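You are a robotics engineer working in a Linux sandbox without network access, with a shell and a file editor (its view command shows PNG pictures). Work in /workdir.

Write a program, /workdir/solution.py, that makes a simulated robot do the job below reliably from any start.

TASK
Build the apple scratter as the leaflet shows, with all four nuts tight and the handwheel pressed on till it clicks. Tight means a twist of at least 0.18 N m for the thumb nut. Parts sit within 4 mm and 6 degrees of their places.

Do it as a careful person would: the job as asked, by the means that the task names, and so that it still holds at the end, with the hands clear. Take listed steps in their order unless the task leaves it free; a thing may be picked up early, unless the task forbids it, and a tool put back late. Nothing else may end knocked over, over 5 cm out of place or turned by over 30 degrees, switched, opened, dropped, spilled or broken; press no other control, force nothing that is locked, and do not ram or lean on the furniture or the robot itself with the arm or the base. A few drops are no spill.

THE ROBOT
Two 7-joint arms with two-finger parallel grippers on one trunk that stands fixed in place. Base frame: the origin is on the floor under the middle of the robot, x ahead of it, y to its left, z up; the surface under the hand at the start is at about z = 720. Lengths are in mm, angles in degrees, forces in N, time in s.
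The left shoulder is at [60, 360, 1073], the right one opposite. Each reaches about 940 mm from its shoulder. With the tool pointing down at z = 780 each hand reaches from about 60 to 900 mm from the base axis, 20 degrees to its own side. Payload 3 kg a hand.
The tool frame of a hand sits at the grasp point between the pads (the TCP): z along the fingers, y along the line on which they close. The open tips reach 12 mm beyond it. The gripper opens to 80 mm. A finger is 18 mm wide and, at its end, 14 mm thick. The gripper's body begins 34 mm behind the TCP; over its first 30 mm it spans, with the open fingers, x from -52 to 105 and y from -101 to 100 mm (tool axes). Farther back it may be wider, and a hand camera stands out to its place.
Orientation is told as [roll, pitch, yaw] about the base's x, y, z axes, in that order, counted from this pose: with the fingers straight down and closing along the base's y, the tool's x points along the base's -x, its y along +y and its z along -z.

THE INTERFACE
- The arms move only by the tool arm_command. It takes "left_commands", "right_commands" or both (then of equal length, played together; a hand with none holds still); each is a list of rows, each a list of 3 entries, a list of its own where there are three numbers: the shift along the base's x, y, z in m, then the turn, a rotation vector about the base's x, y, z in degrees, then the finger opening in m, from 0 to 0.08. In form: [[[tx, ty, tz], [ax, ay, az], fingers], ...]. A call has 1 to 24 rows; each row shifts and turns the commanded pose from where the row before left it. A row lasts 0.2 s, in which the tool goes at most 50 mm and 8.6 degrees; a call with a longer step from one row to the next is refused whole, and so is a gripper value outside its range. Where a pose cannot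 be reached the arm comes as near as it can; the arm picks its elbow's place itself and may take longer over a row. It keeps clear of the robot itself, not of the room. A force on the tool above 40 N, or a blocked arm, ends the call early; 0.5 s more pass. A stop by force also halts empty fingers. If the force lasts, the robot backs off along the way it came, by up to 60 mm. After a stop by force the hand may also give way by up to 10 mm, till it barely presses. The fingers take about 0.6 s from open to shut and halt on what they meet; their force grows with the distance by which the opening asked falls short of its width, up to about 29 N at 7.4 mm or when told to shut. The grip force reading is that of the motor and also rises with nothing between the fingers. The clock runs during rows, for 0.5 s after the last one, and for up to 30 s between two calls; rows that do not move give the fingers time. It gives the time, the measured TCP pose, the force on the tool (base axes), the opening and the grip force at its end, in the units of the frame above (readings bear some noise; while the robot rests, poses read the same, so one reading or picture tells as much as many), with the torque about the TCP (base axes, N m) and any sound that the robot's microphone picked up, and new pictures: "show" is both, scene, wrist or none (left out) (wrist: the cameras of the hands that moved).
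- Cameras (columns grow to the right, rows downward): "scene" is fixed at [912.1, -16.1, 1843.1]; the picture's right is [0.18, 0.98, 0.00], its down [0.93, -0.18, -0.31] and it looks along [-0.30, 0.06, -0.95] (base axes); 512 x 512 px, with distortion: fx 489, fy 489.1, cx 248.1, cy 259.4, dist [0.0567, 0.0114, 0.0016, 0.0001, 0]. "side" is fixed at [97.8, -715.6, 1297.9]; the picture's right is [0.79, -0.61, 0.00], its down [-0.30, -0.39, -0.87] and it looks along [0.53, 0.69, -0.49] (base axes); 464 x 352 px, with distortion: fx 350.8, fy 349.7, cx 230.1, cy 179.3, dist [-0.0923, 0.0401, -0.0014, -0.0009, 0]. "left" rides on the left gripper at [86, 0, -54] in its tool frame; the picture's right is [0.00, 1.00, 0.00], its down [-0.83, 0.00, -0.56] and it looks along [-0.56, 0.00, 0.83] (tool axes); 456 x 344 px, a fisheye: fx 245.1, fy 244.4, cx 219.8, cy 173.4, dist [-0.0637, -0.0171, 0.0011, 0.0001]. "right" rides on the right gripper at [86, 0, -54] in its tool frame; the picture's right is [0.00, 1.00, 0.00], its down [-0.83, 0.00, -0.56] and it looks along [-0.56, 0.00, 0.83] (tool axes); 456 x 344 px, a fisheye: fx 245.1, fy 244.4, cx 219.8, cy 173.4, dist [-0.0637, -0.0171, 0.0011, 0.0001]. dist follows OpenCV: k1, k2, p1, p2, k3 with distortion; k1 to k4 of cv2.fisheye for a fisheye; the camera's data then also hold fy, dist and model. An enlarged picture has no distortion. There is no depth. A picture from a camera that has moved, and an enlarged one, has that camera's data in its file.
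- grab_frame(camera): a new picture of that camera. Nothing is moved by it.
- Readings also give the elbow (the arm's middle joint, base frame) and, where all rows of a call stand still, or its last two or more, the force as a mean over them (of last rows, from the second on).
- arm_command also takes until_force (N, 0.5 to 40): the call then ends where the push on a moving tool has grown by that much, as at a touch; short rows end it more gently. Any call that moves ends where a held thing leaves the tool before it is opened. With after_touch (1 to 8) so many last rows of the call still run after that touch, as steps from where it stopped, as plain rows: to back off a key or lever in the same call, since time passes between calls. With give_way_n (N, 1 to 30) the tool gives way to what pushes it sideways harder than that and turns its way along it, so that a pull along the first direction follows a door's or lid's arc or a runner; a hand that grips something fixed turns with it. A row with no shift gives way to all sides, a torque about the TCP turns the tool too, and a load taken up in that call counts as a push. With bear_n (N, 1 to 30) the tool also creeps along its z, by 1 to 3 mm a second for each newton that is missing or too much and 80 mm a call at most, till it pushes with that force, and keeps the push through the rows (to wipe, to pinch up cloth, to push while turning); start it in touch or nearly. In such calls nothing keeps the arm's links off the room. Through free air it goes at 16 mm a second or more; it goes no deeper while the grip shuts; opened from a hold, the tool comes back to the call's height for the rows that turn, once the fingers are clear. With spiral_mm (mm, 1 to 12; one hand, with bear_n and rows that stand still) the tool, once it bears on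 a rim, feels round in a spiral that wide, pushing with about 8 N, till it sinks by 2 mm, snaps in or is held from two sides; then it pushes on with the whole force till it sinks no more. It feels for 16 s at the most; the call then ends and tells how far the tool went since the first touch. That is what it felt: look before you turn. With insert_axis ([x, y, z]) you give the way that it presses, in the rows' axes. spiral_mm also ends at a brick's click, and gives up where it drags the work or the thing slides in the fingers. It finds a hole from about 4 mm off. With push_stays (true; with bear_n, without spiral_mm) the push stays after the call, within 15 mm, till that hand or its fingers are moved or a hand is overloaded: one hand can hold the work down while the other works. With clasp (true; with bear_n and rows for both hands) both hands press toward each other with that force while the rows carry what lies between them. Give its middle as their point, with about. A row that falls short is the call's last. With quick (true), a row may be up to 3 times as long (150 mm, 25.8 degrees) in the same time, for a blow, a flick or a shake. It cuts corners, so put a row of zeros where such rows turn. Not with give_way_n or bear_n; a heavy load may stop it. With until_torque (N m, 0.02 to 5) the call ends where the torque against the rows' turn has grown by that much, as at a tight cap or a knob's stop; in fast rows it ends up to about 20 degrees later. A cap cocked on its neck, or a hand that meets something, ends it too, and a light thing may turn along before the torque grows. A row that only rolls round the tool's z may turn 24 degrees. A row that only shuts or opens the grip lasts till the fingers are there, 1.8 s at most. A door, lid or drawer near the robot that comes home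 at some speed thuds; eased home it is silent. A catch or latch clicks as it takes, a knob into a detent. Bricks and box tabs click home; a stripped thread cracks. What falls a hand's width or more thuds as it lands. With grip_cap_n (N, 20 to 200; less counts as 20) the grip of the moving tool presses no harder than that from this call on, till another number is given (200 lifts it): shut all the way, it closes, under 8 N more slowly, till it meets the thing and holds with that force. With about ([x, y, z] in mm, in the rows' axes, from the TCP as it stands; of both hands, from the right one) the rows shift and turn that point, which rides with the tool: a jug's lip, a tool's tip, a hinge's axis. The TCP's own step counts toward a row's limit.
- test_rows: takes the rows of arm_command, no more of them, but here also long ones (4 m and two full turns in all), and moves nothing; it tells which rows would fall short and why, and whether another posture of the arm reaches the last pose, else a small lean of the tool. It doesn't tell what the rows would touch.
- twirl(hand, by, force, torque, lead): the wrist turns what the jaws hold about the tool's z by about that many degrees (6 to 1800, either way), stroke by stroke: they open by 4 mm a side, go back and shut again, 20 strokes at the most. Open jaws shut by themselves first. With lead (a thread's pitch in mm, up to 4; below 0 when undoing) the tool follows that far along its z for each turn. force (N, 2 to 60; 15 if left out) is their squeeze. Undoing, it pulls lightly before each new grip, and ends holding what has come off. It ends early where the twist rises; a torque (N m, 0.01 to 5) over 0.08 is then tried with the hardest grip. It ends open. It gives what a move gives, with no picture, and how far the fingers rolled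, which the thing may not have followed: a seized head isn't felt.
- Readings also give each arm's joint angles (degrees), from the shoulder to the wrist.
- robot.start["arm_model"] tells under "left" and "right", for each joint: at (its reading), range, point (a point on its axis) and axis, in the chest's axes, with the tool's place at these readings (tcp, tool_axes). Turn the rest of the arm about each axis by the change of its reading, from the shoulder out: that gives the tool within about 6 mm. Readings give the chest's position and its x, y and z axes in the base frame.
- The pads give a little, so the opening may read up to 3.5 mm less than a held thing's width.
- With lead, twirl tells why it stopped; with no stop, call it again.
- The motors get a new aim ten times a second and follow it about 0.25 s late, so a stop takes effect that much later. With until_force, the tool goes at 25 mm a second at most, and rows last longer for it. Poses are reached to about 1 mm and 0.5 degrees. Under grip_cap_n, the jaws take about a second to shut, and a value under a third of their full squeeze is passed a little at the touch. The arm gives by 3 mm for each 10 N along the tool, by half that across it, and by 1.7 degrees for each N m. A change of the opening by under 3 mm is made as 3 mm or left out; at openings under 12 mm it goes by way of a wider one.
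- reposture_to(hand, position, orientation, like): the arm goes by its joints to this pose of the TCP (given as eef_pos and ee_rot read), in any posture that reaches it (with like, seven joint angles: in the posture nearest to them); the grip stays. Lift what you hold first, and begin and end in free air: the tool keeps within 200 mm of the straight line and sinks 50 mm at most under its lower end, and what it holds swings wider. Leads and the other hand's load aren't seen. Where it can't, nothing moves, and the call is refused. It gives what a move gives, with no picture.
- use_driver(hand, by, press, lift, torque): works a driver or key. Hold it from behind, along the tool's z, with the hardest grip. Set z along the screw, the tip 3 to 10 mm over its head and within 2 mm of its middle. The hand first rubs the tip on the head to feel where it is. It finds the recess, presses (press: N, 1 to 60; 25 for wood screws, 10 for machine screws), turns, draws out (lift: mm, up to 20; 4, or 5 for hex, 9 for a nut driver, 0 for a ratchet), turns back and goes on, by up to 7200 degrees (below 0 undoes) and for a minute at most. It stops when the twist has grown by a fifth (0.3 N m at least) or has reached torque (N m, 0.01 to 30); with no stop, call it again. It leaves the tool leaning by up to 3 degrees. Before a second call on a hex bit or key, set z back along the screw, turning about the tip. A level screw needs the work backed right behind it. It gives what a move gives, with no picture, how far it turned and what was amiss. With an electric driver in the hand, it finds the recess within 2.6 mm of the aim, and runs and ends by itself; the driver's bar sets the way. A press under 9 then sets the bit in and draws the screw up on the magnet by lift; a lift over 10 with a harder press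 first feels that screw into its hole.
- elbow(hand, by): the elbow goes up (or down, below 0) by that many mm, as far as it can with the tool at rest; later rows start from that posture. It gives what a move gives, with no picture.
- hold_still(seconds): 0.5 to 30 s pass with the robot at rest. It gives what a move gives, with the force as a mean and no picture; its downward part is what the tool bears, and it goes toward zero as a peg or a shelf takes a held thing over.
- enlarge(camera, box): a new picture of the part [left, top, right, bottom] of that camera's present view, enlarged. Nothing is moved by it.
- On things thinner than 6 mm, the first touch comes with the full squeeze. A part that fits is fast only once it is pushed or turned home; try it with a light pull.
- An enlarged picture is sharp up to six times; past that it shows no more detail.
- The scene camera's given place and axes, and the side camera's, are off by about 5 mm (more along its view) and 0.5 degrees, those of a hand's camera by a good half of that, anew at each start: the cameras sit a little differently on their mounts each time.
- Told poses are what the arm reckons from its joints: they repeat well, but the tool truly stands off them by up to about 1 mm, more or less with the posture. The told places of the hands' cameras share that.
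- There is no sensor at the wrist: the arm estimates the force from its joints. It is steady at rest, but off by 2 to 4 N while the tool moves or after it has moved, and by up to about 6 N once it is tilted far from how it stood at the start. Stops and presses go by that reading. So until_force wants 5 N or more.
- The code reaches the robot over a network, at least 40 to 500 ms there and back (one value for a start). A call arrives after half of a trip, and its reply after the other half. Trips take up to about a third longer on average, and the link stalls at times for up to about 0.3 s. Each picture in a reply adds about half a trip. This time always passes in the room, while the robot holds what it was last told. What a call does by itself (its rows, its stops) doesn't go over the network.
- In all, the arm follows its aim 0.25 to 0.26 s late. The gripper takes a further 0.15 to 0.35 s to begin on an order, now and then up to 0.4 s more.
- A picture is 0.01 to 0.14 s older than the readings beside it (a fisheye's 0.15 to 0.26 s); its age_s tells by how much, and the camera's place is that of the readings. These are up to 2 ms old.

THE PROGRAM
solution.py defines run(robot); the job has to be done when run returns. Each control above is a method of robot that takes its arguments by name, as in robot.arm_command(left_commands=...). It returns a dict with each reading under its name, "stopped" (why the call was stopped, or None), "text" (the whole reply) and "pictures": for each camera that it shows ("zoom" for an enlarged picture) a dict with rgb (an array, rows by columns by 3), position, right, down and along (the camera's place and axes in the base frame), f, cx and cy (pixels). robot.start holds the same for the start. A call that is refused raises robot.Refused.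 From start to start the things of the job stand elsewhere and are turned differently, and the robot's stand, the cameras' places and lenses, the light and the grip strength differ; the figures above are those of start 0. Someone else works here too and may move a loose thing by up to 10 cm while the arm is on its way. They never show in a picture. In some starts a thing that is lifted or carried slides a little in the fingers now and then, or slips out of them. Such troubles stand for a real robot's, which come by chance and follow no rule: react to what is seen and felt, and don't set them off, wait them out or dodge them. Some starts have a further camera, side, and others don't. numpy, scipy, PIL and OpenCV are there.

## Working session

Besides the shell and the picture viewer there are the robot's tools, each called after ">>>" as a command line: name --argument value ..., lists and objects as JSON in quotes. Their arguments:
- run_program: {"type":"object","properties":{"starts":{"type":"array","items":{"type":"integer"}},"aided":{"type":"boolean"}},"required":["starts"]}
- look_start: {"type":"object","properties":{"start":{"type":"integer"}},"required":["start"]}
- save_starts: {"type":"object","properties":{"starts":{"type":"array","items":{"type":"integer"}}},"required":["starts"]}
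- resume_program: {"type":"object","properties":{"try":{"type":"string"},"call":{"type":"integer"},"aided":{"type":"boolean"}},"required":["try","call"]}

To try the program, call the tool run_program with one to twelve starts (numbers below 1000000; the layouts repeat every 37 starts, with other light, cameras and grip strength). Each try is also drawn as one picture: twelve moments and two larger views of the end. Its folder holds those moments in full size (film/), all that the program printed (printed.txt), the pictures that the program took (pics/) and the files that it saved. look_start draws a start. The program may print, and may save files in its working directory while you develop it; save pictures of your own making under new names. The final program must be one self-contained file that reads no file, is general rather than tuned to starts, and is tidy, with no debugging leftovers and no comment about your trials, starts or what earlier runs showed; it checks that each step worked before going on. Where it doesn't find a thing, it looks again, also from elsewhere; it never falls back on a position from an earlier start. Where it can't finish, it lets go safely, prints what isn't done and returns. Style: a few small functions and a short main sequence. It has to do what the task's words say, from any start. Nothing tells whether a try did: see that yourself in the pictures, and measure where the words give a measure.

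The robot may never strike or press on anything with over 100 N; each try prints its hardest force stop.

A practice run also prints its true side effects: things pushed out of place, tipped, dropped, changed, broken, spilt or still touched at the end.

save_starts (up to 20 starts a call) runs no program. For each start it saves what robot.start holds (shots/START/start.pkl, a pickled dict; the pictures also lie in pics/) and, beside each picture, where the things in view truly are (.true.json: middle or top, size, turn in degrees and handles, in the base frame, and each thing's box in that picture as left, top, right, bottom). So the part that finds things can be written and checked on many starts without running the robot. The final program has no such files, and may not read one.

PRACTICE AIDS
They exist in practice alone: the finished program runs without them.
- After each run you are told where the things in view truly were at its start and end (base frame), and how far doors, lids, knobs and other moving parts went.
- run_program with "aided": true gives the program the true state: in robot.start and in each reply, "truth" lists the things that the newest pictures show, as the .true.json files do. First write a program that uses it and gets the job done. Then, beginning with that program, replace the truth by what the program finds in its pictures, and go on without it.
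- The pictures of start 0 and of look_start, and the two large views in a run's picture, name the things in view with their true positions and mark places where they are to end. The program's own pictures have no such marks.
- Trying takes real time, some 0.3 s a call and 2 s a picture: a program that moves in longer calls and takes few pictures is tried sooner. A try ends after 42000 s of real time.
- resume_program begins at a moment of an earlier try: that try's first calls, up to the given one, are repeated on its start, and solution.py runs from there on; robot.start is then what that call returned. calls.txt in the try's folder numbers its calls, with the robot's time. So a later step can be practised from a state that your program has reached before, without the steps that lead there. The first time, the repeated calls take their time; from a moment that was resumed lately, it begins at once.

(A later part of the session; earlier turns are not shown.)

```bash
cd /workdir && sed -n 83,112p dev/e_find.py; cat dev/g_plan.py
```

```text
    """Which places of the bench lie on the table, whose far end may be out of sight."""
    bare = cv2.morphologyEx(np.uint8(colour_map(views, 'table', 0) > 0.5), cv2.MORPH_OPEN, np.ones((9, 9)))
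    outline = cv2.convexHull(cv2.findNonZero(bare)) if bare.any() else np.zeros((1, 2), np.int32)
    return np.maximum.accumulate(cv2.erode(cv2.fillConvexPoly(0 * bare, outline, 1), np.ones((5, 5)))) > 0


def all_looks(kind):
    """How the part looks when upright, and in each of its other rests."""
    shape, upright = SHAPES[kind], LOOKS[kind]
    period, turns = (1, range(0, 360, 20)) if shape.size < 30 else (180, upright.turns if kind == 'drum' else [0, 180])
    rests = [pose(z=28)] if kind == 'drum' else [lying(kind, *angles) for angles in FALLEN.get(kind, ())]
    return [upright] + [Look(upright.colour, rest, 0.7 * carry(rest, shape.corners)[:, 2].max(), period, turns) for rest in rests]


def candidates(kind, look, views, known, support=0, region=True):
    """The places where the slice of such a part fits the colours, best first; the part may stand on a support."""
    shape, on_end = SHAPES[kind], look.level > 50 and tilt(look.rest) > 45
    seen = np.min([colour_map(views, look.colour, support + k * look.level, known) for k in (1, 0.3)[:1 + on_end]], axis=0)
    half = np.linalg.norm(carry(look.rest, shape.corners)[:, :2], axis=1).max() // CELL + 5
    line = np.arange(-half, half + 1) * CELL
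    patch = np.stack(np.meshgrid(line, line, look.level, indexing='ij'), -1).reshape(-1, 3)
    yaws, scores = np.arange(0, look.period, min(5, 400 / shape.size)), []
    for yaw in yaws:
        gap = shape.distance(carry(inv(pose(yaw=yaw) @ look.rest), patch)).reshape(len(line), -1)
        inside, around = gap < 0, (gap > 2) & (gap < 11)
        stencil = np.float32(inside / inside.sum() - 0.8 * around / around.sum())
        scores.append(cv2.filter2D(seen, -1, stencil, borderType=cv2.BORDER_CONSTANT))
    best, turns = np.max(scores, 0) * (IN_REACH & region), yaws[np.argmax(scores, 0)]
    while best.max() > 0.12:
        index = np.unravel_index(best.argmax(), best.shape)


# ---------------------------------------------------------------- planning

# The leaflet's steps, and the parts' places on the base, whose name plate is at -y.
STEPS = ('dish', 'cheek', 'cheek', 'bush', 'bush', 'board', 'board', 'drum', 'rail', 'rail', 'hopper',
         'nut', 'nut', 'nut', 'nut', 'wheel')
SEATS = dict(dish=[pose(z=15)], cheek=[pose(60, 0, 20), pose(-60, 0, 20, yaw=180)],
             bush=[pose(x, 0, 94) for x in (60, -60)], board=[pose(0, y, 60) for y in (38, -38)], drum=[pose(z=113)],
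             rail=[pose(x, 0, 120) for x in (60, -60)], hopper=[pose(z=142)],
             nut=[pose(x, y, 150, yaw=-90 * np.sign(y)) for x, y in RODS], wheel=[pose(89.5, 0, 113, pitch=90)])
SYMMETRIES = dict(dish=HALF_TURNS, cheek=[pose()], bush=HALF_TURNS, board=HALF_TURNS, rail=HALF_TURNS, nut=ALL_ROUND,
                  drum=[pose(roll=roll) for roll in (0, 10, -10, 20, -20)], hopper=HALF_TURNS, wheel=[pose()])
SEAT_TURNS = {**SYMMETRIES, 'nut': [pose(yaw=yaw) for yaw in range(-30, 31, 15)], 'wheel': ALL_ROUND}

Move = collections.namedtuple('Move', 'score arm part hold tool goal seat', defaults=[None] * 4)


class Hold(collections.namedtuple('Hold', 'place yaw narrow width lean aside cant extra creep rest turn',
                                  defaults=(0, 0, 0, 0, 0, np.eye(4), 0))):
    """A way to hold a part that lies in the pose rest.

    A lean turns the tool about the fingers' line; above zero it raises the camera. The hand may be aside and canted
    when it shuts, since the fingers then draw the part to their middle. It creeps along its x before it shuts, and
    turns the part about the fingers' line before it lays it down.
    """

    def pose(self):
        lean, (x, y, z) = np.radians(self.lean), self.place
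        if self.cant:
            z = max(z, 13.5 + (self.opening / 2 + 14) * np.radians(abs(self.cant)))
        over = pose(x, y, z + 12 * np.cos(lean) + 9 * abs(np.sin(lean)) - 12, yaw=self.yaw)
        return inv(self.rest) @ over @ pose(np.clip(0.3 * self.lean, -6, 6), pitch=self.lean) @ DOWN

    def grasp(self):
        return self.pose @ pose(y=self.aside, roll=self.cant)

    @property
    def opening(self):
        return min(80, self.narrow + 2 * abs(self.aside))

    @property
    def cost(self):
        return self.extra + abs(self.lean) / 40 + abs(self.aside) / 48 + abs(self.cant) / 16

    def varied(self, yaw, lean, aside, cant):
        most = 4.5 if self.aside else 9
        return self._replace(yaw=self.yaw + yaw, lean=np.clip(self.lean + lean, -28, 48),
                             aside=np.clip(self.aside + aside, -24, 24) * bool(self.aside),
                             cant=np.clip(self.cant + cant, -most, most))


def holds(places, yaws, opening, width, leans=(0,), slacks=((0, 0),), **more):
    return [Hold(place, yaw, opening, width, lean, *slack, **more)
            for place, yaw, lean, slack in itertools.product(places, yaws, leans, slacks)]


def righting(kind, angles, place, opening, width):
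    """Holds that tip a small lying part most of the way over, and holds that only move it to where that can be done."""
    rest = lying(kind, *angles)
    turn = min(75, tilt(rest) - 15)
    return ([Hold(place, yaw, opening, width, lean, extra=-3, rest=rest, turn=turn) for yaw, lean in ((0, -27), (180, 48))]
            + holds([place], [0, 180], opening, width, (0, 20, -20, 35), extra=10, rest=rest))


def upending(kind, angles, place, opening, width, leans=(0,), creep=0):
    """Holds that stand a long lying part on either of its ends; the place is told in the part's own axes."""
    rests = [pose(yaw=yaw) @ lying(kind, *angles) for yaw in (0, 180)]
    return [Hold((-place[0], carry(rest, (0, 0, place[1]))[1], place[2]), 0, opening, width, lean, creep=creep, rest=rest,
                 turn=90) for rest in rests for lean in leans]


# Holds by which a part can go into the scratter, and further ones by which it can be moved on the table.
FITTING = dict(dish=holds([(-41.2, -22, 25)], [90], 24, 3) + holds([(-41.2, 22, 25)], [-90], 24, 3)
               + holds([(0, -61.2, 25)], [0, 180], 24, 3, extra=0.5),
               cheek=holds([(0, -23, 88)], [90], 30, 20) + holds([(0, 23, 88)], [-90], 30, 20),
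               bush=holds([(0, 0, 23)], [90], 38, 26),
               board=holds([(0, 0, 70)], [0], 22, 8) + holds([(25, 0, 70)], [180], 22, 8, extra=5),
               drum=holds([(103, 0, 0)], [0], 30, 9.8, creep=5.3),
               rail=holds([(0, -56, 15)], [90], 32, 20) + holds([(0, -56, 15)], [-90], 32, 20, extra=1),
               hopper=holds([(0, 0, 50)], [0], 80, 77.5), nut=holds([(0, 0, 22)], [0], 38, 26.4),
               wheel=holds([(0, 0, 24)], [0, 20, -20, 40, -40], 40, 26))
LEANS = (0, 10, -10, 20, -20, 30, 40)
CANTS, ASIDES = [(0, 0), (0, 8), (0, -8)], list(itertools.product((24, -24), (0, 4, -4)))
FETCHING = dict(dish=holds([(-41.2, y, 25) for y in (-22, 0, 22)], [90, -90], 24, 3, LEANS[:5])
                + holds([(0, -61.2, 25)], [0, 180], 24, 3, LEANS[:5]),
                cheek=holds([(0, -23, 88), (0, 23, 88)], [90, -90], 30, 20, LEANS[:5])
                + upending('cheek', (-90, -90), (0, 39.25, 19), 80, 78.5)
                + upending('cheek', (-90, 90), (0, 39.25, 19), 80, 78.5),
                bush=holds([(0, 0, 23)], [90], 38, 26, LEANS, CANTS) + holds([(0, 0, 19)], [90], 38, 26, LEANS, ASIDES, extra=1)
                + holds([(0, 0, 23)], [0], 44, 32, LEANS, CANTS, extra=1)
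                + righting('bush', (0, -90), (-1, 0, 19), 44, 32) + righting('bush', (90, 0, -90), (-1, 0, 22), 38, 26)
                + righting('bush', (180, 0, -90), (0, 0, 17), 38, 26),
                board=upending('board', (90, 0), (60.5, 29.5, 14), 72, 59, creep=-4),
                drum=holds([(x, 0, 5) for x in (0, 25, -25)], [0, 180], 72, 56, LEANS, extra=2),
                rail=[hold for y, extra in ((0, 0), (-45, 0.5), (-64, 1.5))
                      for hold in holds([(0, y, 15)], [90, -90], 32, 20, LEANS, CANTS + ASIDES, extra=extra)]
                + [hold for y in (50, 30, 72) for hold in upending('rail', (-90, -90), (y, 11, 15), 34, 22, (0, -20))],
                hopper=FITTING['hopper'] + holds([(0, -35, 50)], [0, 180], 24, 5.2, LEANS[:5], extra=2),
                nut=holds([(0, 0, 21)], [0], 38, 26.4, LEANS, CANTS) + holds([(0, 0, 25)], [0], 38, 26.4, LEANS, CANTS, extra=1)
                + holds([(0, 0, 18)], [0], 38, 26.4, LEANS, ASIDES, extra=1)
                + righting('nut', (0, -90), (-4, 0, 15.5), 38, 26.4) + righting('nut', (0, -67), (-4, 0, 16.5), 38, 26.4)
                + righting('nut', (0, 180), (0, 0, 15.5), 38, 26.4),
                wheel=holds([(0, 0, 24)], range(0, 360, 20), 40, 26, LEANS))
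ENOUGH, AMPLE = 2.0, 12.0
SPOTS = np.array(list(itertools.product(range(340, 740, 20), range(-520, 521, 20))), float)


def cloud(parts):
    return np.vstack([carry(part.pose, part.shape.skin) for part in parts])


def from_line(points, a, b):
    share = np.clip((points - a) @ (b - a) / ((b - a) @ (b - a) + 1e-9), 0, 1)
    return np.linalg.norm(points - a - share[:, None] * (b - a), axis=1)


def approach(tool):
    """The direction from which the hand comes to a part: from above, but a level hand from behind."""
    return EZ if tool[2, 2] < -0.5 else unit(-tool[:3, 2] * [1, 1, 0])


def freedom(arm, tool, posture=None):
    """How far the arm is from the end of its reach, of its joints' ranges and from the other arm, scaled as a clearance."""
    wrist, _, _, (*_, swivel, bend, twist) = posture or arm.posture(tool)
    behind = wrist + 75 * approach(tool)
    spans = [np.linalg.norm(point - arm.shoulder) for point in (wrist, behind)]
    apart = np.linalg.norm(behind[:2] - arm.shoulder[:2] * (1, -1))
    return min((719 - spans[0]) / 2, (min(spans) - 222) / 3, (135 - abs(swivel)) / 3, (2 * abs(bend) + 45 - abs(swivel)) / 3,
               3.5 + abs(bend) / 8, (119 - twist) / 2, (twist + 209) / 2, (arm.side * tool[1, 3] + 260) / 6,
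               (apart - 290) / 3, AMPLE)


def limbs(tool, posture):
    """The ends and the radius of the flange, the wrist and the forearm."""
    knuckle = posture.wrist + 80 * posture.inward
    return (*carry(tool, [(0, 0, -150), (0, 0, -245)]), 48), (posture.wrist, knuckle, 60), (knuckle, posture.elbow, 50)


def room(arm, tool, opening, points, wanted=-np.inf):
    """The least clearance of hand and wrist from the points and the table, at the tool's pose and on the way there."""
    posture, way = arm.posture(tool), approach(tool)
    *tips, body = (carry(tool @ at, shape.corners)[:, 2].min() - TABLE for shape, at in gripper(opening))
    least = min(freedom(arm, tool, posture), body - 4, AMPLE * min(tips))
    if least < max(wanted, 0):
        return least if least >= 0 else least - AMPLE
    for (a, b, radius), back in itertools.product(limbs(tool, posture), (0,) if way[2] else (0, 75)):
        low = min(a[2], b[2])
        gaps = from_line(points[points[:, 2] > low - radius - AMPLE] - back * way, a, b)
        least = min(least, gaps.min(initial=low - TABLE) - radius)
    points = points[np.abs(points - tool[:3, 3]).max(1) < 240]
    for back in (0, 20, 45, 80) if least >= wanted else ():
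        local = carry(inv(tool), points - back * way)
        local = local[((local > [-70, -115, -150]) & (local < [125, 115, 25])).all(1)]
        for shape, at in gripper(opening) if len(local) else ():
            clearance = shape.distance(carry(inv(at), local)).min()
            least = min(least, clearance if clearance > 0 else clearance - AMPLE / 2)
    return least


def roomiest(arm, grasp, opening, where, turns, points, wanted=-np.inf):
    """The score and the pose of the turn that leaves most room; of equals, the one with the easiest posture."""
    best = -np.inf, where
    for turn in turns:
        tool = where @ turn @ grasp
        near = np.linalg.norm(tool[:3, 3] - 207 * tool[:3, 2] - arm.shoulder) < 812 and tool[2, 2] < 0.3
        if near or best[0] == wanted == -np.inf:
            way = approach(tool)
            strain = abs(arm.posture(tool).joints[6] + 20) / 600 + tilt(turn) / 10 + (1 - way[2]) * (1 - tool[2, 0]) * 3
            strain += 4 * sum(np.abs(as_step(inv(tool) @ failed)).max() < 8 for failed in arm.failed)
            score = room(arm, tool, opening, points, max(wanted, best[0]) + strain) - strain
            best = max(best, (score, where @ turn), key=lambda option: option[0])
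    return best


class Bench:
    """What stands where: the base, the (kind, pose on the base) built onto it, the loose parts and the fixtures."""

    def __init__(self, base, built=(), loose=(), fixed=()):
        self.base, self.built, self.loose, self.fixed = base, list(built), list(loose), list(fixed)
        self.thread = None  # how far the last nut has yet to go, till it is tight
        self.mishap, self.in_vain = base[:2, 3], []

    def doubt(self, place):
        """A lost part is less likely far from the last mishap, and where it was looked for in vain."""
        misses = sum(np.linalg.norm(place - other) < 25 for other in self.in_vain)
        return min(0.25, np.linalg.norm(place - self.mishap) / 1200) + 0.2 * misses

    def copy(self):
        return Bench(self.base, self.built, self.loose, self.fixed)

    def things(self, but=None):
        built = [Part(kind, self.base @ at) for kind, at in [('base', np.eye(4))] + self.built]
        return built + self.fixed + [part for part in self.loose if part is not but]

    def bodies(self, but=None):
        return [part.body for part in self.things(but)]

    def around(self):
        """The bodies that may hide the scratter."""
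        return [part.body for part in self.fixed + self.loose]

    def scratter(self, spread=(2, 2, 0.7, 0.05, 0.05, 1)):
        return Item([(SHAPES[kind], at) for kind, at in [('base', np.eye(4))] + self.built], self.base, spread)

    def stand(self, where):
        self.base = pose(*where[:2, 3], np.clip(where[2, 3], TABLE - 1.5, TABLE + 1.5), yaw=heading(where))

    def free_seats(self, kind):
        taken = [at[:3, 3] for other, at in self.built if other == kind]
        return [seat for seat in SEATS[kind] if not any(np.linalg.norm(seat[:3, 3] - t) < 20 for t in taken)]

    def missing(self):
        """The kinds of the parts that are still to be fitted and whose place is not known."""
        wanted = collections.Counter(STEPS[len(self.built):])
        return list((wanted - collections.Counter(part.kind for part in self.loose)).elements())

    def way(self, kind):
        """The direction from which such a part goes into its seat."""
        return self.base[:3, 0] if kind == 'wheel' else EZ


def by_score(move):
    return move.score


def take(arm, part, hold, points, wanted=-np.inf, turns=None):
    """The best way to take the part up by this hold, as a move without a goal."""
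    turns = turns or SYMMETRIES[part.kind]
    score, turned = roomiest(arm, hold.grasp, hold.opening, part.pose, turns, points, wanted + hold.cost)
    if score - hold.cost > wanted:
        own = carry(inv(hold.grasp), part.shape.skin)
        if min(shape.distance(carry(inv(at), own)).min() for shape, at in gripper(hold.opening)) < -1.5:
            score = -np.inf
    return Move(score - hold.cost, arm, part, hold, turned @ hold.grasp)


def put(move, where, turns, points):
    """The score and the pose of the best way to leave the part of the move there."""
    return roomiest(move.arm, move.hold.pose, min(80, move.hold.width + 12), where, turns, points)


def best_fitting(arms, bench, parts):
    """The move with most room that takes one of the parts to a free seat; of equals, the shortest."""
    best, rank = None, -np.inf
    for part in parts:
        points = cloud(bench.things(but=part))
        moves = [take(arm, part, hold, points) for arm in arms for hold in FITTING[part.kind]]
        for move, seat in itertools.product(sorted(moves, key=by_score, reverse=True), bench.free_seats(part.kind)):
            if best is None or move.score + 0.1 * (move.score + AMPLE) > rank:
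                score, goal = put(move, bench.base @ seat, SEAT_TURNS[part.kind], points)
                worth = min(score, move.score) + 0.1 * (score + move.score) - np.linalg.norm((goal - part.pose)[:2, 3]) / 200
                if best is None or worth > rank:
                    best, rank = move._replace(score=min(score, move.score), goal=goal, seat=inv(bench.base) @ goal), worth
    return best


def eased(move, points):
    """The move with its hold varied at random, as far as that gains room."""
    turn = inv(move.part.pose) @ move.tool @ inv(move.hold.grasp)
    sizes = np.array([10 * (move.part.kind == 'nut'), 6, 8, 3])
    for step in np.random.default_rng(0).normal(size=(200, 4)) * np.geomspace(sizes + 1e-6, sizes / 10 + 1e-6, 200):
        move = max(move, take(move.arm, move.part, move.hold.varied(*step), points, move.score, [turn]), key=by_score)
    return move


def best_fetching(arms, bench, part):
    """The way with most room to take the part up by any hold."""
    points, best = cloud(bench.things(but=part)), {}
    level = max(hold.rest[2, :3] @ part.pose[2, :3] for hold in FETCHING[part.kind])
    for hold, arm in itertools.product(sorted(FETCHING[part.kind], key=lambda hold: hold.cost), arms):
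        top = max([move.score for move in best.values()], default=-np.inf)
        if top < AMPLE - 2 - hold.cost and hold.rest[2, :3] @ part.pose[2, :3] > max(0.4, level - 0.05):
            family = arm, bool(hold.aside), hold.lean < 0
            known = best.get(family, Move(-2 * AMPLE, None, part))
            best[family] = max(known, take(arm, part, hold, points, top if top > ENOUGH else known.score), key=by_score)
    moves = sorted(best.values(), key=by_score, reverse=True) + [Move(-np.inf, None, part)]
    if moves[0].score < ENOUGH and part.kind in ('nut', 'bush', 'rail') and tilt(part.pose) < 45:
        moves += [eased(move, points) for move in moves[:4] if move.arm]
    return max(moves, key=by_score)


def free_spots(bench, part, lay):
    """Poses on the table for the part, laid like that; those well clear of everything and near the scratter first."""
    tree, low = cKDTree(cloud(bench.things(but=part))[:, :2]), carry(lay, part.shape.skin)[:, :2]
    footprint = low[np.unique((low / 20).round(), axis=0, return_index=True)[1]]
    yaws = np.arange(0, 360, 45)
    prints = np.array([SPOTS[:, None] + footprint @ pose(yaw=-yaw)[:2, :2] for yaw in yaws])
    gaps = tree.query(prints)[0].min(2)
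    worth = np.minimum(gaps, 100) - 0.1 * np.linalg.norm(SPOTS - bench.base[:2, 3], axis=1)
    worth[(gaps < 25) | (prints[..., 0].min(2) < 315) | (np.abs(prints[..., 1]).max(2) > 560)] = -np.inf
    while worth.max() > -np.inf:
        turn, spot = np.unravel_index(worth.argmax(), worth.shape)
        yield pose(*SPOTS[spot], TABLE, yaw=yaws[turn]) @ lay
        worth[turn, np.linalg.norm(SPOTS - SPOTS[spot], axis=1) < 70] = -np.inf


def prospect(arms, bench, part):
    """How much room there is for what has to be done next with the part."""
    score = best_fitting(arms, bench, [part]).score + 3
    return score if score > 0 or tilt(part.pose) < 45 else best_fetching(arms, bench, part).score - ENOUGH


def laid_out(arms, bench, move, later):
    """How well the part can be laid down where it is easy to go on with, and the move with that goal."""
    part, hold, then = move.part, move.hold, later.copy()
    then.loose.remove(part)
    points, best = cloud(bench.things(but=part)), (-np.inf, move)
    for spot in itertools.islice(free_spots(bench, part, lowered(part.shape, pose(pitch=hold.turn) @ hold.rest)), 240):
        score, goal = put(move, spot, [np.eye(4)], points)
        if score > max(best[0] + 0.3, 0):
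            score = min(score, prospect(arms, then, Part(part.kind, settled(part.shape, goal))))
            best = max(best, (score, move._replace(goal=goal)), key=lambda option: option[0])
        if best[0] > AMPLE / 2:
            break
    return best


def touches(part):
    """Low places on the part's top on which the shut fingertips can press."""
    corners = carry(part.pose, part.shape.corners)
    lines = [np.arange(low, high, 3) for low, high in zip(corners.min(0), corners.max(0))]
    grid = np.stack(np.meshgrid(*lines, indexing='ij'), -1)
    inside = np.array([part.shape.distance(carry(inv(part.pose), plane.reshape(-1, 3))) < 0 for plane in grid])
    tops = np.float32((inside.reshape(grid.shape[:3]) * lines[2]).max(2)) + 1.5
    firm = (tops > TABLE) & (tops < TABLE + 35) & (cv2.dilate(tops, np.ones((9, 9))) < tops + 10)
    depth = cv2.distanceTransform(np.pad(np.uint8(firm), 1), cv2.DIST_L2, 3)[1:-1, 1:-1]
    points = np.dstack([grid[:, :, 0, :2], tops])[firm][np.argsort(-depth[firm])]
    return thinned(points, np.clip(0.35 * part.shape.size, 8, 40))


def clear_shifts(arms, bench, part):
    """Shifts that take the part clear of its neighbours and of the table's edge, and within easy reach; best first."""
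    points, footprint = cloud(bench.things(but=part)), thinned(cloud([part]), 6)[:, :2]
    tree, tall = cKDTree(points[:, :2]), cKDTree(points[points[:, 2] > TABLE + 45, :2])

    def plight(shift):
        x, y = footprint.mean(0) + shift[:2]
        reach = min(np.linalg.norm((x, y) - arm.shoulder[:2]) for arm in arms)
        crowding = 45 - tree.query(footprint + shift[:2])[0].min(), (130 - tall.query((x, y))[0]) / 2
        return np.clip([*crowding, reach - 770, 390 - x, abs(y) - 500], 0, None).sum()

    def scraping(shift):
        return sum((8 - tree.query(footprint + share * shift[:2])[0]).clip(0).mean() for share in np.linspace(0, 1, 9))

    shifts = [length * turn[:3, 0] for length in (45, 75, 110, 155, 200) for turn in ALL_ROUND]
    shifts = [shift for shift in shifts if plight(shift) < plight(0 * EZ) - 10 and scraping(shift) <= 0.7 * scraping(0 * EZ)]
    return sorted(shifts, key=lambda shift: plight(shift) + 5 * scraping(shift) + np.linalg.norm(shift) / 8)


def best_drag(arms, bench, part):
    """A move without a hold: the fingertips press on the part and draw it over the table."""
    shifts = clear_shifts(arms, bench, part)[:10]
    points, own, moves = cloud(bench.things(but=part)), cloud([part]), []
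    for place, lean, arm in itertools.product(touches(part) if shifts else (), (0, 15, 30, 42), arms):
        tips = pose(pitch=lean) @ DOWN @ pose(9 * bool(lean), 0, -12)
        score, at = roomiest(arm, tips, 0, pose(*place), ALL_ROUND, np.vstack([points, own[own[:, 2] > place[2] + 14]]), 0)
        moves.append(Move(score, arm, part, None, at @ tips))
    best = Move(-np.inf, None, part)
    for rank, shift in enumerate(shifts):
        for move in sorted(moves, key=by_score, reverse=True)[:40]:
            ahead, aside = carry(pose(yaw=-angle(EX, shift, EZ)), move.tool[:3, 3] - own.mean(0))[:2]
            score = min(move.score, 6, *(room(move.arm, pose(*k * shift) @ move.tool, 0, points) for k in (0.35, 0.7, 1)))
            score -= (abs(aside) + max(0, -ahead)) / 25 + rank / 4 + (1 + move.tool[2, 2]) * 4
            best = max(best, move._replace(score=score, goal=pose(*shift) @ part.pose), key=by_score)
    return best


def awkward(arms, bench):
    """The moves that will lack room in their turn, each with the bench of that time."""
    bench = bench.copy()
    for kind in STEPS[len(bench.built):]:
        move = best_fitting(arms, bench, [part for part in bench.loose if part.kind == kind])
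        if move:
            if move.score < ENOUGH:
                yield move, bench.copy()
            bench.loose.remove(move.part)
            bench.built.append((kind, move.seat))


def way_out(arms, bench, kind):
    """Frees a part that no hold gets at: lays a neighbour aside, or else drags the part itself."""
    parts = [part for part in bench.loose if part.kind == kind]
    for part, other in itertools.product(parts, bench.loose):
        if other is not part and np.linalg.norm((other.pose - part.pose)[:2, 3]) < 120 + part.shape.size + other.shape.size:
            cleared = Bench(bench.base, bench.built, [loose for loose in bench.loose if loose is not other], bench.fixed)
            move = best_fetching(arms, bench, other)
            if move.score > 0 and any(best(arms, cleared, part).score > 0 for best in (best_fetching, best_drag)):
                barred = Bench(bench.base, bench.built, bench.loose, bench.fixed + [Part(other.kind, other.pose)])
                score, move = laid_out(arms, barred, move, bench)
                if score > 0:
                    return move
    for part in parts:
        move = best_drag(arms, bench, part)
        if move.score > -AMPLE / 2:
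            return move
    raise Trouble(f'no way to take a {kind} to its place')


def next_move(arms, bench):
    """Lays out or draws in a part that lies awkwardly, if this is a good time for it; else fits the leaflet's next part."""
    fetches = [(best_fetching(arms, bench, direct.part), direct, later) for direct, later in awkward(arms, bench)]
    for move, direct, later in sorted(fetches, key=lambda entry: -entry[0].score):
        if move.score < ENOUGH and move.score < best_fetching(arms, later, move.part).score - 0.5 > -AMPLE / 2:
            continue
        if move.score < 0.5 and move.part.shape.size > 30:
            drag = best_drag(arms, bench, move.part)
            if max(move.score, drag.score, 0) < min(ENOUGH, best_drag(arms, later, move.part).score - 0.5):
                continue
            if drag.score > max(move.score, direct.score, 0):
                return drag
        if move.score > max(direct.score, -AMPLE / 2):
            score, move = laid_out(arms, bench, move, later)
            if score > max(direct.score + 3, 0):
                return move
    kind = STEPS[len(bench.built)]
    move = best_fitting(arms, bench, [part for part in bench.loose if part.kind == kind])
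    return move if move and move.score > -AMPLE / 2 else way_out(arms, bench, kind)
```

```bash
cd /workdir && cat dev/h_look.py dev/h_route.py
```

```text
# ---------------------------------------------------------------- looking round

TOPS = dict(cheek=120, rail=142, hopper=150)


def withdraw(arm, height=1010):
    """Backs the hand out the way it came, then lifts it above everything."""
    if arm.way[2] < 1:
        arm.go(pose(*70 * arm.way) @ arm.tool, pace=15)
    arm.way = EZ
    if arm.tool[2, 3] < height:
        arm.must_go(arm.over(arm.tool, height), within=25, pace=30, rest=0)


def park(arm):
    """Takes the hand out of the way; by its joints, where the arm is too cramped to go straight."""
    if arm.off(arm.parking) > 10:
        try:
            withdraw(arm)
            arm.opening = 80
            arm.must_go(arm.parking, within=10, pace=48)
        except Trouble:
            arm.swing(arm.parking)
        arm.straighten()


def alone(arms, arm):
    """Gets the other arm out of this one's way."""
    park(arms[arms[0] is arm])
    withdraw(arm, 0)
    return arm


def views_from(arm, stations):
    withdraw(arm)
    arm.opening, views = 80, []
    for station in stations:
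        arm.must_go(arm.over(station @ DOWN, 0), within=40, pace=48, rest=3)
        views.append(arm.look())
        arm.straighten()
    return views


def tour(arms, attempt):
    """Pictures of the whole bench; each attempt looks from other places."""
    yaw, ahead = ((0, 0), (-150, 20), (-70, 50), (70, 50))[attempt % 4]
    return [view for arm in arms for view in views_from(alone(arms, arm), [
        pose(x + ahead, arm.side * y, 1080, yaw=arm.side * yaw) for x, y in ((360, 430), (640, 430), (640, 110), (360, 110))])]


def calibrate(arms, base):
    """Both cameras look down on the base from four sides, which tells how they sit on their mounts."""
    views = [view for arm in arms[::-1] for view in views_from(alone(arms, arm), [
        pose(*base[:2, 3], 1010, yaw=arm.side * yaw) for yaw in (80, 0, -80, -160)])]
    item = single('base', base, (3, 3, 0, 0, 0, 3))
    refine(views, [item], (), [arm.mount_error for arm in arms], rounds=(5, 4, 3, 2, 1.5, 1, 0.7))
    return item.where, views


def by_name_plate(arm, base):
    """The base's pose, turned so that the bright name plate lies at -y."""
    for turned in sorted((base, base @ pose(yaw=180)), key=lambda where: abs(carry(where, (0, -190, 0))[0] - 470)):
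        views_from(arm, [turned @ pose(0, -190, 290, yaw=90)])
        view = arm.look(carry(turned, [(-82, -105, 0), (82, -105, 20)]))
        middle, ends = (view.sample(carry(turned, np.stack(np.meshgrid(x, -105, np.arange(7, 16)), -1)[0]))[..., 1].mean()
                        for x in (np.arange(-36, 37), np.r_[-78:-52, 53:79]))
        if middle + 6 > 1.3 * (ends + 6):
            return turned
        if middle + 6 < 1.15 * (ends + 6):
            return turned @ pose(yaw=180)
    raise Trouble('the name plate was not made out')


def add_loose(bench, part):
    """Notes a part, and the stand that it is in."""
    bench.loose.append(part)
    in_stand = part.kind in STANDS and abs(part.pose[2, 3] - TABLE - LOOKS[part.kind].rest[2, 3]) < 3 and tilt(part.pose) < 3
    if in_stand and not any(other.kind == STANDS[part.kind] and np.linalg.norm((other.pose - part.pose)[:3, 3]) < 15
                            for other in bench.fixed):
        bench.fixed.append(Part(STANDS[part.kind], part.pose))


def first_survey(arms):
    for attempt in range(4):
        views = tour(arms, attempt)
        for base in find('base', 1, views, []):
            where, close = calibrate(arms, base.pose)
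            bench = Bench(by_name_plate(arms[0], where))
            bench.fixed = find('leaflet', 1, views + close, bench.things())
            for kind in LOOKS:
                for part in find(kind, STEPS.count(kind), views + close, bench.things()) if kind in STEPS else ():
                    add_loose(bench, part)
            if bench.missing():
                survey(arms, bench, attempt + 1)
            return bench
    raise Trouble('the base was not found')


def guesses(bench, kind, views):
    """Where such a part may be: in its seat, or where the colours suggest it in any rest; best first."""
    over = (np.abs(carry(inv(bench.base), on_bench(BENCH, 0))[..., :2]) < (85, 108)).all(-1)
    stands = relief(cloud([part for part in bench.things() if part.kind in ('base', *STANDS.values())]), 24, 0) > 0
    supports = {0: table_top(views), 20: stands}
    supports.update({TOPS[other]: over for other, _ in bench.built if other in TOPS})
    upright = LOOKS[kind]
    found = [Guess(0.4, bench.base @ seat @ inv(upright.rest), upright._replace(turns=[0]))
             for seat in bench.free_seats(kind) if kind == STEPS[len(bench.built)] != 'wheel']
    for look, (top, region) in itertools.product(all_looks(kind), supports.items()):
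        found += itertools.islice(candidates(kind, look, views, bench.things(), top, region), 1 if top else 6)
    return sorted(found, key=lambda guess: bench.doubt(guess.place[:2, 3]) - guess.score)


def close_views(arms, kind, place):
    """Enlarged pictures of the place from three sides."""
    arm, size = alone(arms, arms[int(place[1] < 0)]), SHAPES[kind].size + 15
    box, views = place + list(itertools.product((-size, size), (-size, size), (0, size))), []
    for yaw in (70, -40, -150):
        wide, = views_from(arm, [pose(*place[:2], 1010, yaw=arm.side * yaw) @ pose(x=-80)])
        views.append(arm.look(box))
        views[-1].shares = colour_shares(views[-1], wide)
    return views


def judged(views, kind, item, others):
    """The fit with its match taken in each view apart, as the views disagree a little, and cut where the colour is wrong."""
    apart, shares = [single(kind, item.where, (2, 2, 0.3, 0, 0, 0)) for _ in views], [[0]]
    for view, copy in zip(views, apart):
        search([view], copy, others, np.array([3, 3, 0, 0, 0, 0]))
        refine([view], [copy], others)
        skin = carry(copy.where, SHAPES[kind].skin)
        seen = view.clear(skin + unit(view.pose[:3, 3] - skin), others + copy.bodies)
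        shares.append(view.sample(skin[None], view.shares[LOOKS[kind].colour])[0][seen])
    item.match = sum(copy.match * copy.seen for copy in apart) / max(0.6, sum(copy.seen for copy in apart))
    item.match *= min(1, np.concatenate(shares).mean() / 0.4)
    return item


def best_fit(bench, kind, guesses, views):
    """The fit that lies best on the edges: in one of the part's rests, unless another way of lying is clearly better."""
    others, middle = bench.bodies(), carry(guesses[0].place @ guesses[0].look.rest, SHAPES[kind].centre)
    items = [judged(views, kind, fit_turned(views, kind, guess, others, 8 * (guess.place[2, 3] > TABLE)), others)
             for guess in guesses]
    best = max(item.match for item in items)
    for item in fit_tumbled(views, kind, middle, others) if best < 0.72 else ():
        if judged(views, kind, item, others).match > max(best, SURE) + 0.07:
            items.append(item)
    return max(items, key=lambda item: item.match)


def note(bench, part):
    """Takes a part that was found for built if it sits in its seat, else for loose."""
    for seat, turn in itertools.product(bench.free_seats(part.kind), SYMMETRIES[part.kind]):
        step = as_step(inv(bench.base @ seat) @ part.pose @ turn)
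        nut = part.kind == 'nut'
        if part.kind == STEPS[len(bench.built)] and (np.abs(step) < (3, 3, 8.5 if nut else 3, 4, 4, 8 if nut else 4)).all():
            bench.built.append((part.kind, seat))
            bench.thread = max(0, step[2] - 1) if nut else None
            return
    add_loose(bench, part)


def recover(arms, bench, kind, views):
    """Looks closely at the likeliest places of a missing part, till it is made out."""
    left = guesses(bench, kind, views)
    for _ in range(3 if left else 0):
        place = left[0].place[:3, 3]
        near = [np.linalg.norm(guess.place[:2, 3] - place[:2]) < 15 + 0.6 * SHAPES[kind].size for guess in left]
        item = best_fit(bench, kind, list(itertools.compress(left, near)), close_views(arms, kind, place))
        left = [guess for guess, used in zip(left, near) if not used]
        part = Part(kind, nearest_rest(kind, item.where))
        if item.match > SURE and not any(overlap(part, other) for other in bench.things()):
            bench.in_vain.clear()
            return note(bench, part)
        bench.in_vain.append(place[:2])
        if not left:
            return


def survey(arms, bench, attempt):
    """Looks the bench over anew, and from elsewhere too while something is missing."""
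    views = []
    for more in range(2):
        views += tour(arms, attempt + more)
        scratter = bench.scratter(FLAT)
        search(views, scratter, [], np.array([12, 12, 0, 0, 0, 4]), 1.5)
        refine(views, [scratter], rounds=(2, 1))
        bench.stand(scratter.pose)
        for kind in bench.missing():
            recover(arms, bench, kind, views)
        if not bench.missing():
            return


# ---------------------------------------------------------------- ways across the bench

def cells(points):
    return tuple(((points[:, :2] - BENCH[0, 0]) / CELL).round().astype(int).clip(0, np.array(BENCH.shape[:2]) - 1).T)


def relief(points, reach, floor):
    """For each place of the bench, the height of the highest point within reach of it."""
    heights = np.full(BENCH.shape[:2], floor, np.float32)
    np.maximum.at(heights, cells(points), points[:, 2])
    return cv2.dilate(heights, cv2.getStructuringElement(cv2.MORPH_ELLIPSE, (2 * round(reach / CELL) + 1,) * 2))


class Router:
    """Finds ways on which a load stays low, and over bare table where it can, so that a slip does little harm."""

    def __init__(self, arm, bench):
        points, load = cloud(bench.things()), arm.load
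        self.arm, self.pace = arm, 20 if load else 40
        self.near, self.far = (relief(points, reach, TABLE + (0 if load else 100)) for reach in (24, 80))
        self.load = thinned(carry(load.grip, load.shape.skin)) if load else np.zeros((1, 3))
        self.bulk = np.vstack([self.load] + [thinned(carry(at, shape.skin)) for shape, at in gripper(80)])

    def least_height(self, tool):
        """The height of the tool at which the load, the hand and the arm pass over everything."""
        bulk = carry(tool, self.bulk)
        axes = np.vstack([np.linspace(a, b, 4) for a, b, _ in limbs(tool, self.arm.posture(tool))])
        return tool[2, 3] + max((self.near[cells(bulk)] + 24 - bulk[:, 2]).max(), (self.far[cells(axes)] + 75 - axes[:, 2]).max())

    def route(self, start, goal, via=None, upright=False):
        """The risk of the way by that place, and its poses. Joints that would have to race count as a risk too."""
        line = self.arm.path(start, goal, self.pace, via, upright)
        poses = [start] + [self.arm.over(tool, 0) for tool in line[:-1]] + [goal]
        heights = maximum_filter1d([self.least_height(tool) for tool in poses], 3, mode='nearest')
        if not self.arm.load:
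            heights = np.maximum(heights, np.linspace(start[2, 3], goal[2, 3], len(poses)))
        heights = grey_closing(np.r_[start[2, 3], heights, goal[2, 3]], 7, mode='nearest')
        heights[1], heights[-2] = heights[:2].max(), heights[-2:].max()
        poses = [raised(tool, height - tool[2, 3]) for tool, height in zip(poses, heights[1:])]
        loads = [carry(tool, self.load) for tool in poses]
        risks = [40 + load[:, 2].min() - TABLE + 4 * min(120, self.near[cells(load)].max() - TABLE) for load in loads]
        risks = np.add(risks, [2 * tilt(tool @ self.arm.load.grip) if self.arm.load else 0 for tool in poses])
        steps = np.abs(np.diff(heights)) / self.pace
        joints = np.array([self.arm.posture(tool).joints for tool in poses])
        racing = (np.abs(np.diff(joints, axis=0)).max(1) - 15).clip(0).sum()
        return risks @ (1 + (steps[:-1] + steps[1:]) / 2) + 200 * racing, poses

    def best(self, start, goal):
        a, b = start[:2, 3], goal[:2, 3]
        leaning = max(start[2, 2], goal[2, 2]) > -0.9
        vias = [via for via in VIAS if (self.arm.load or leaning) and self.arm.side * via[1] > -200
                and np.linalg.norm(via - self.arm.shoulder[:2]) < 780
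                and np.linalg.norm(via - a) + np.linalg.norm(via - b) < np.linalg.norm(a - b) + 260]
        routes = (self.route(start, goal, via, upright) for via in [None] + vias for upright in {False, leaning})
        return min(routes, key=lambda option: option[0])[1]


VIAS = np.array(list(itertools.product(range(330, 800, 65), range(-520, 521, 65))), float)


def travel(arm, bench, goal):
    """Takes the hand to the goal, which it comes down to from above."""
    router = Router(arm, bench)
    poses = router.best(arm.tool, goal)
    for first in range(0, len(poses), 12):
        arm.must_go(*poses[first:first + 12], within=60, pace=router.pace, rest=0)
        arm.straighten()
    arm.must_go(poses[-1], goal, pace=router.pace, rest=3)
```

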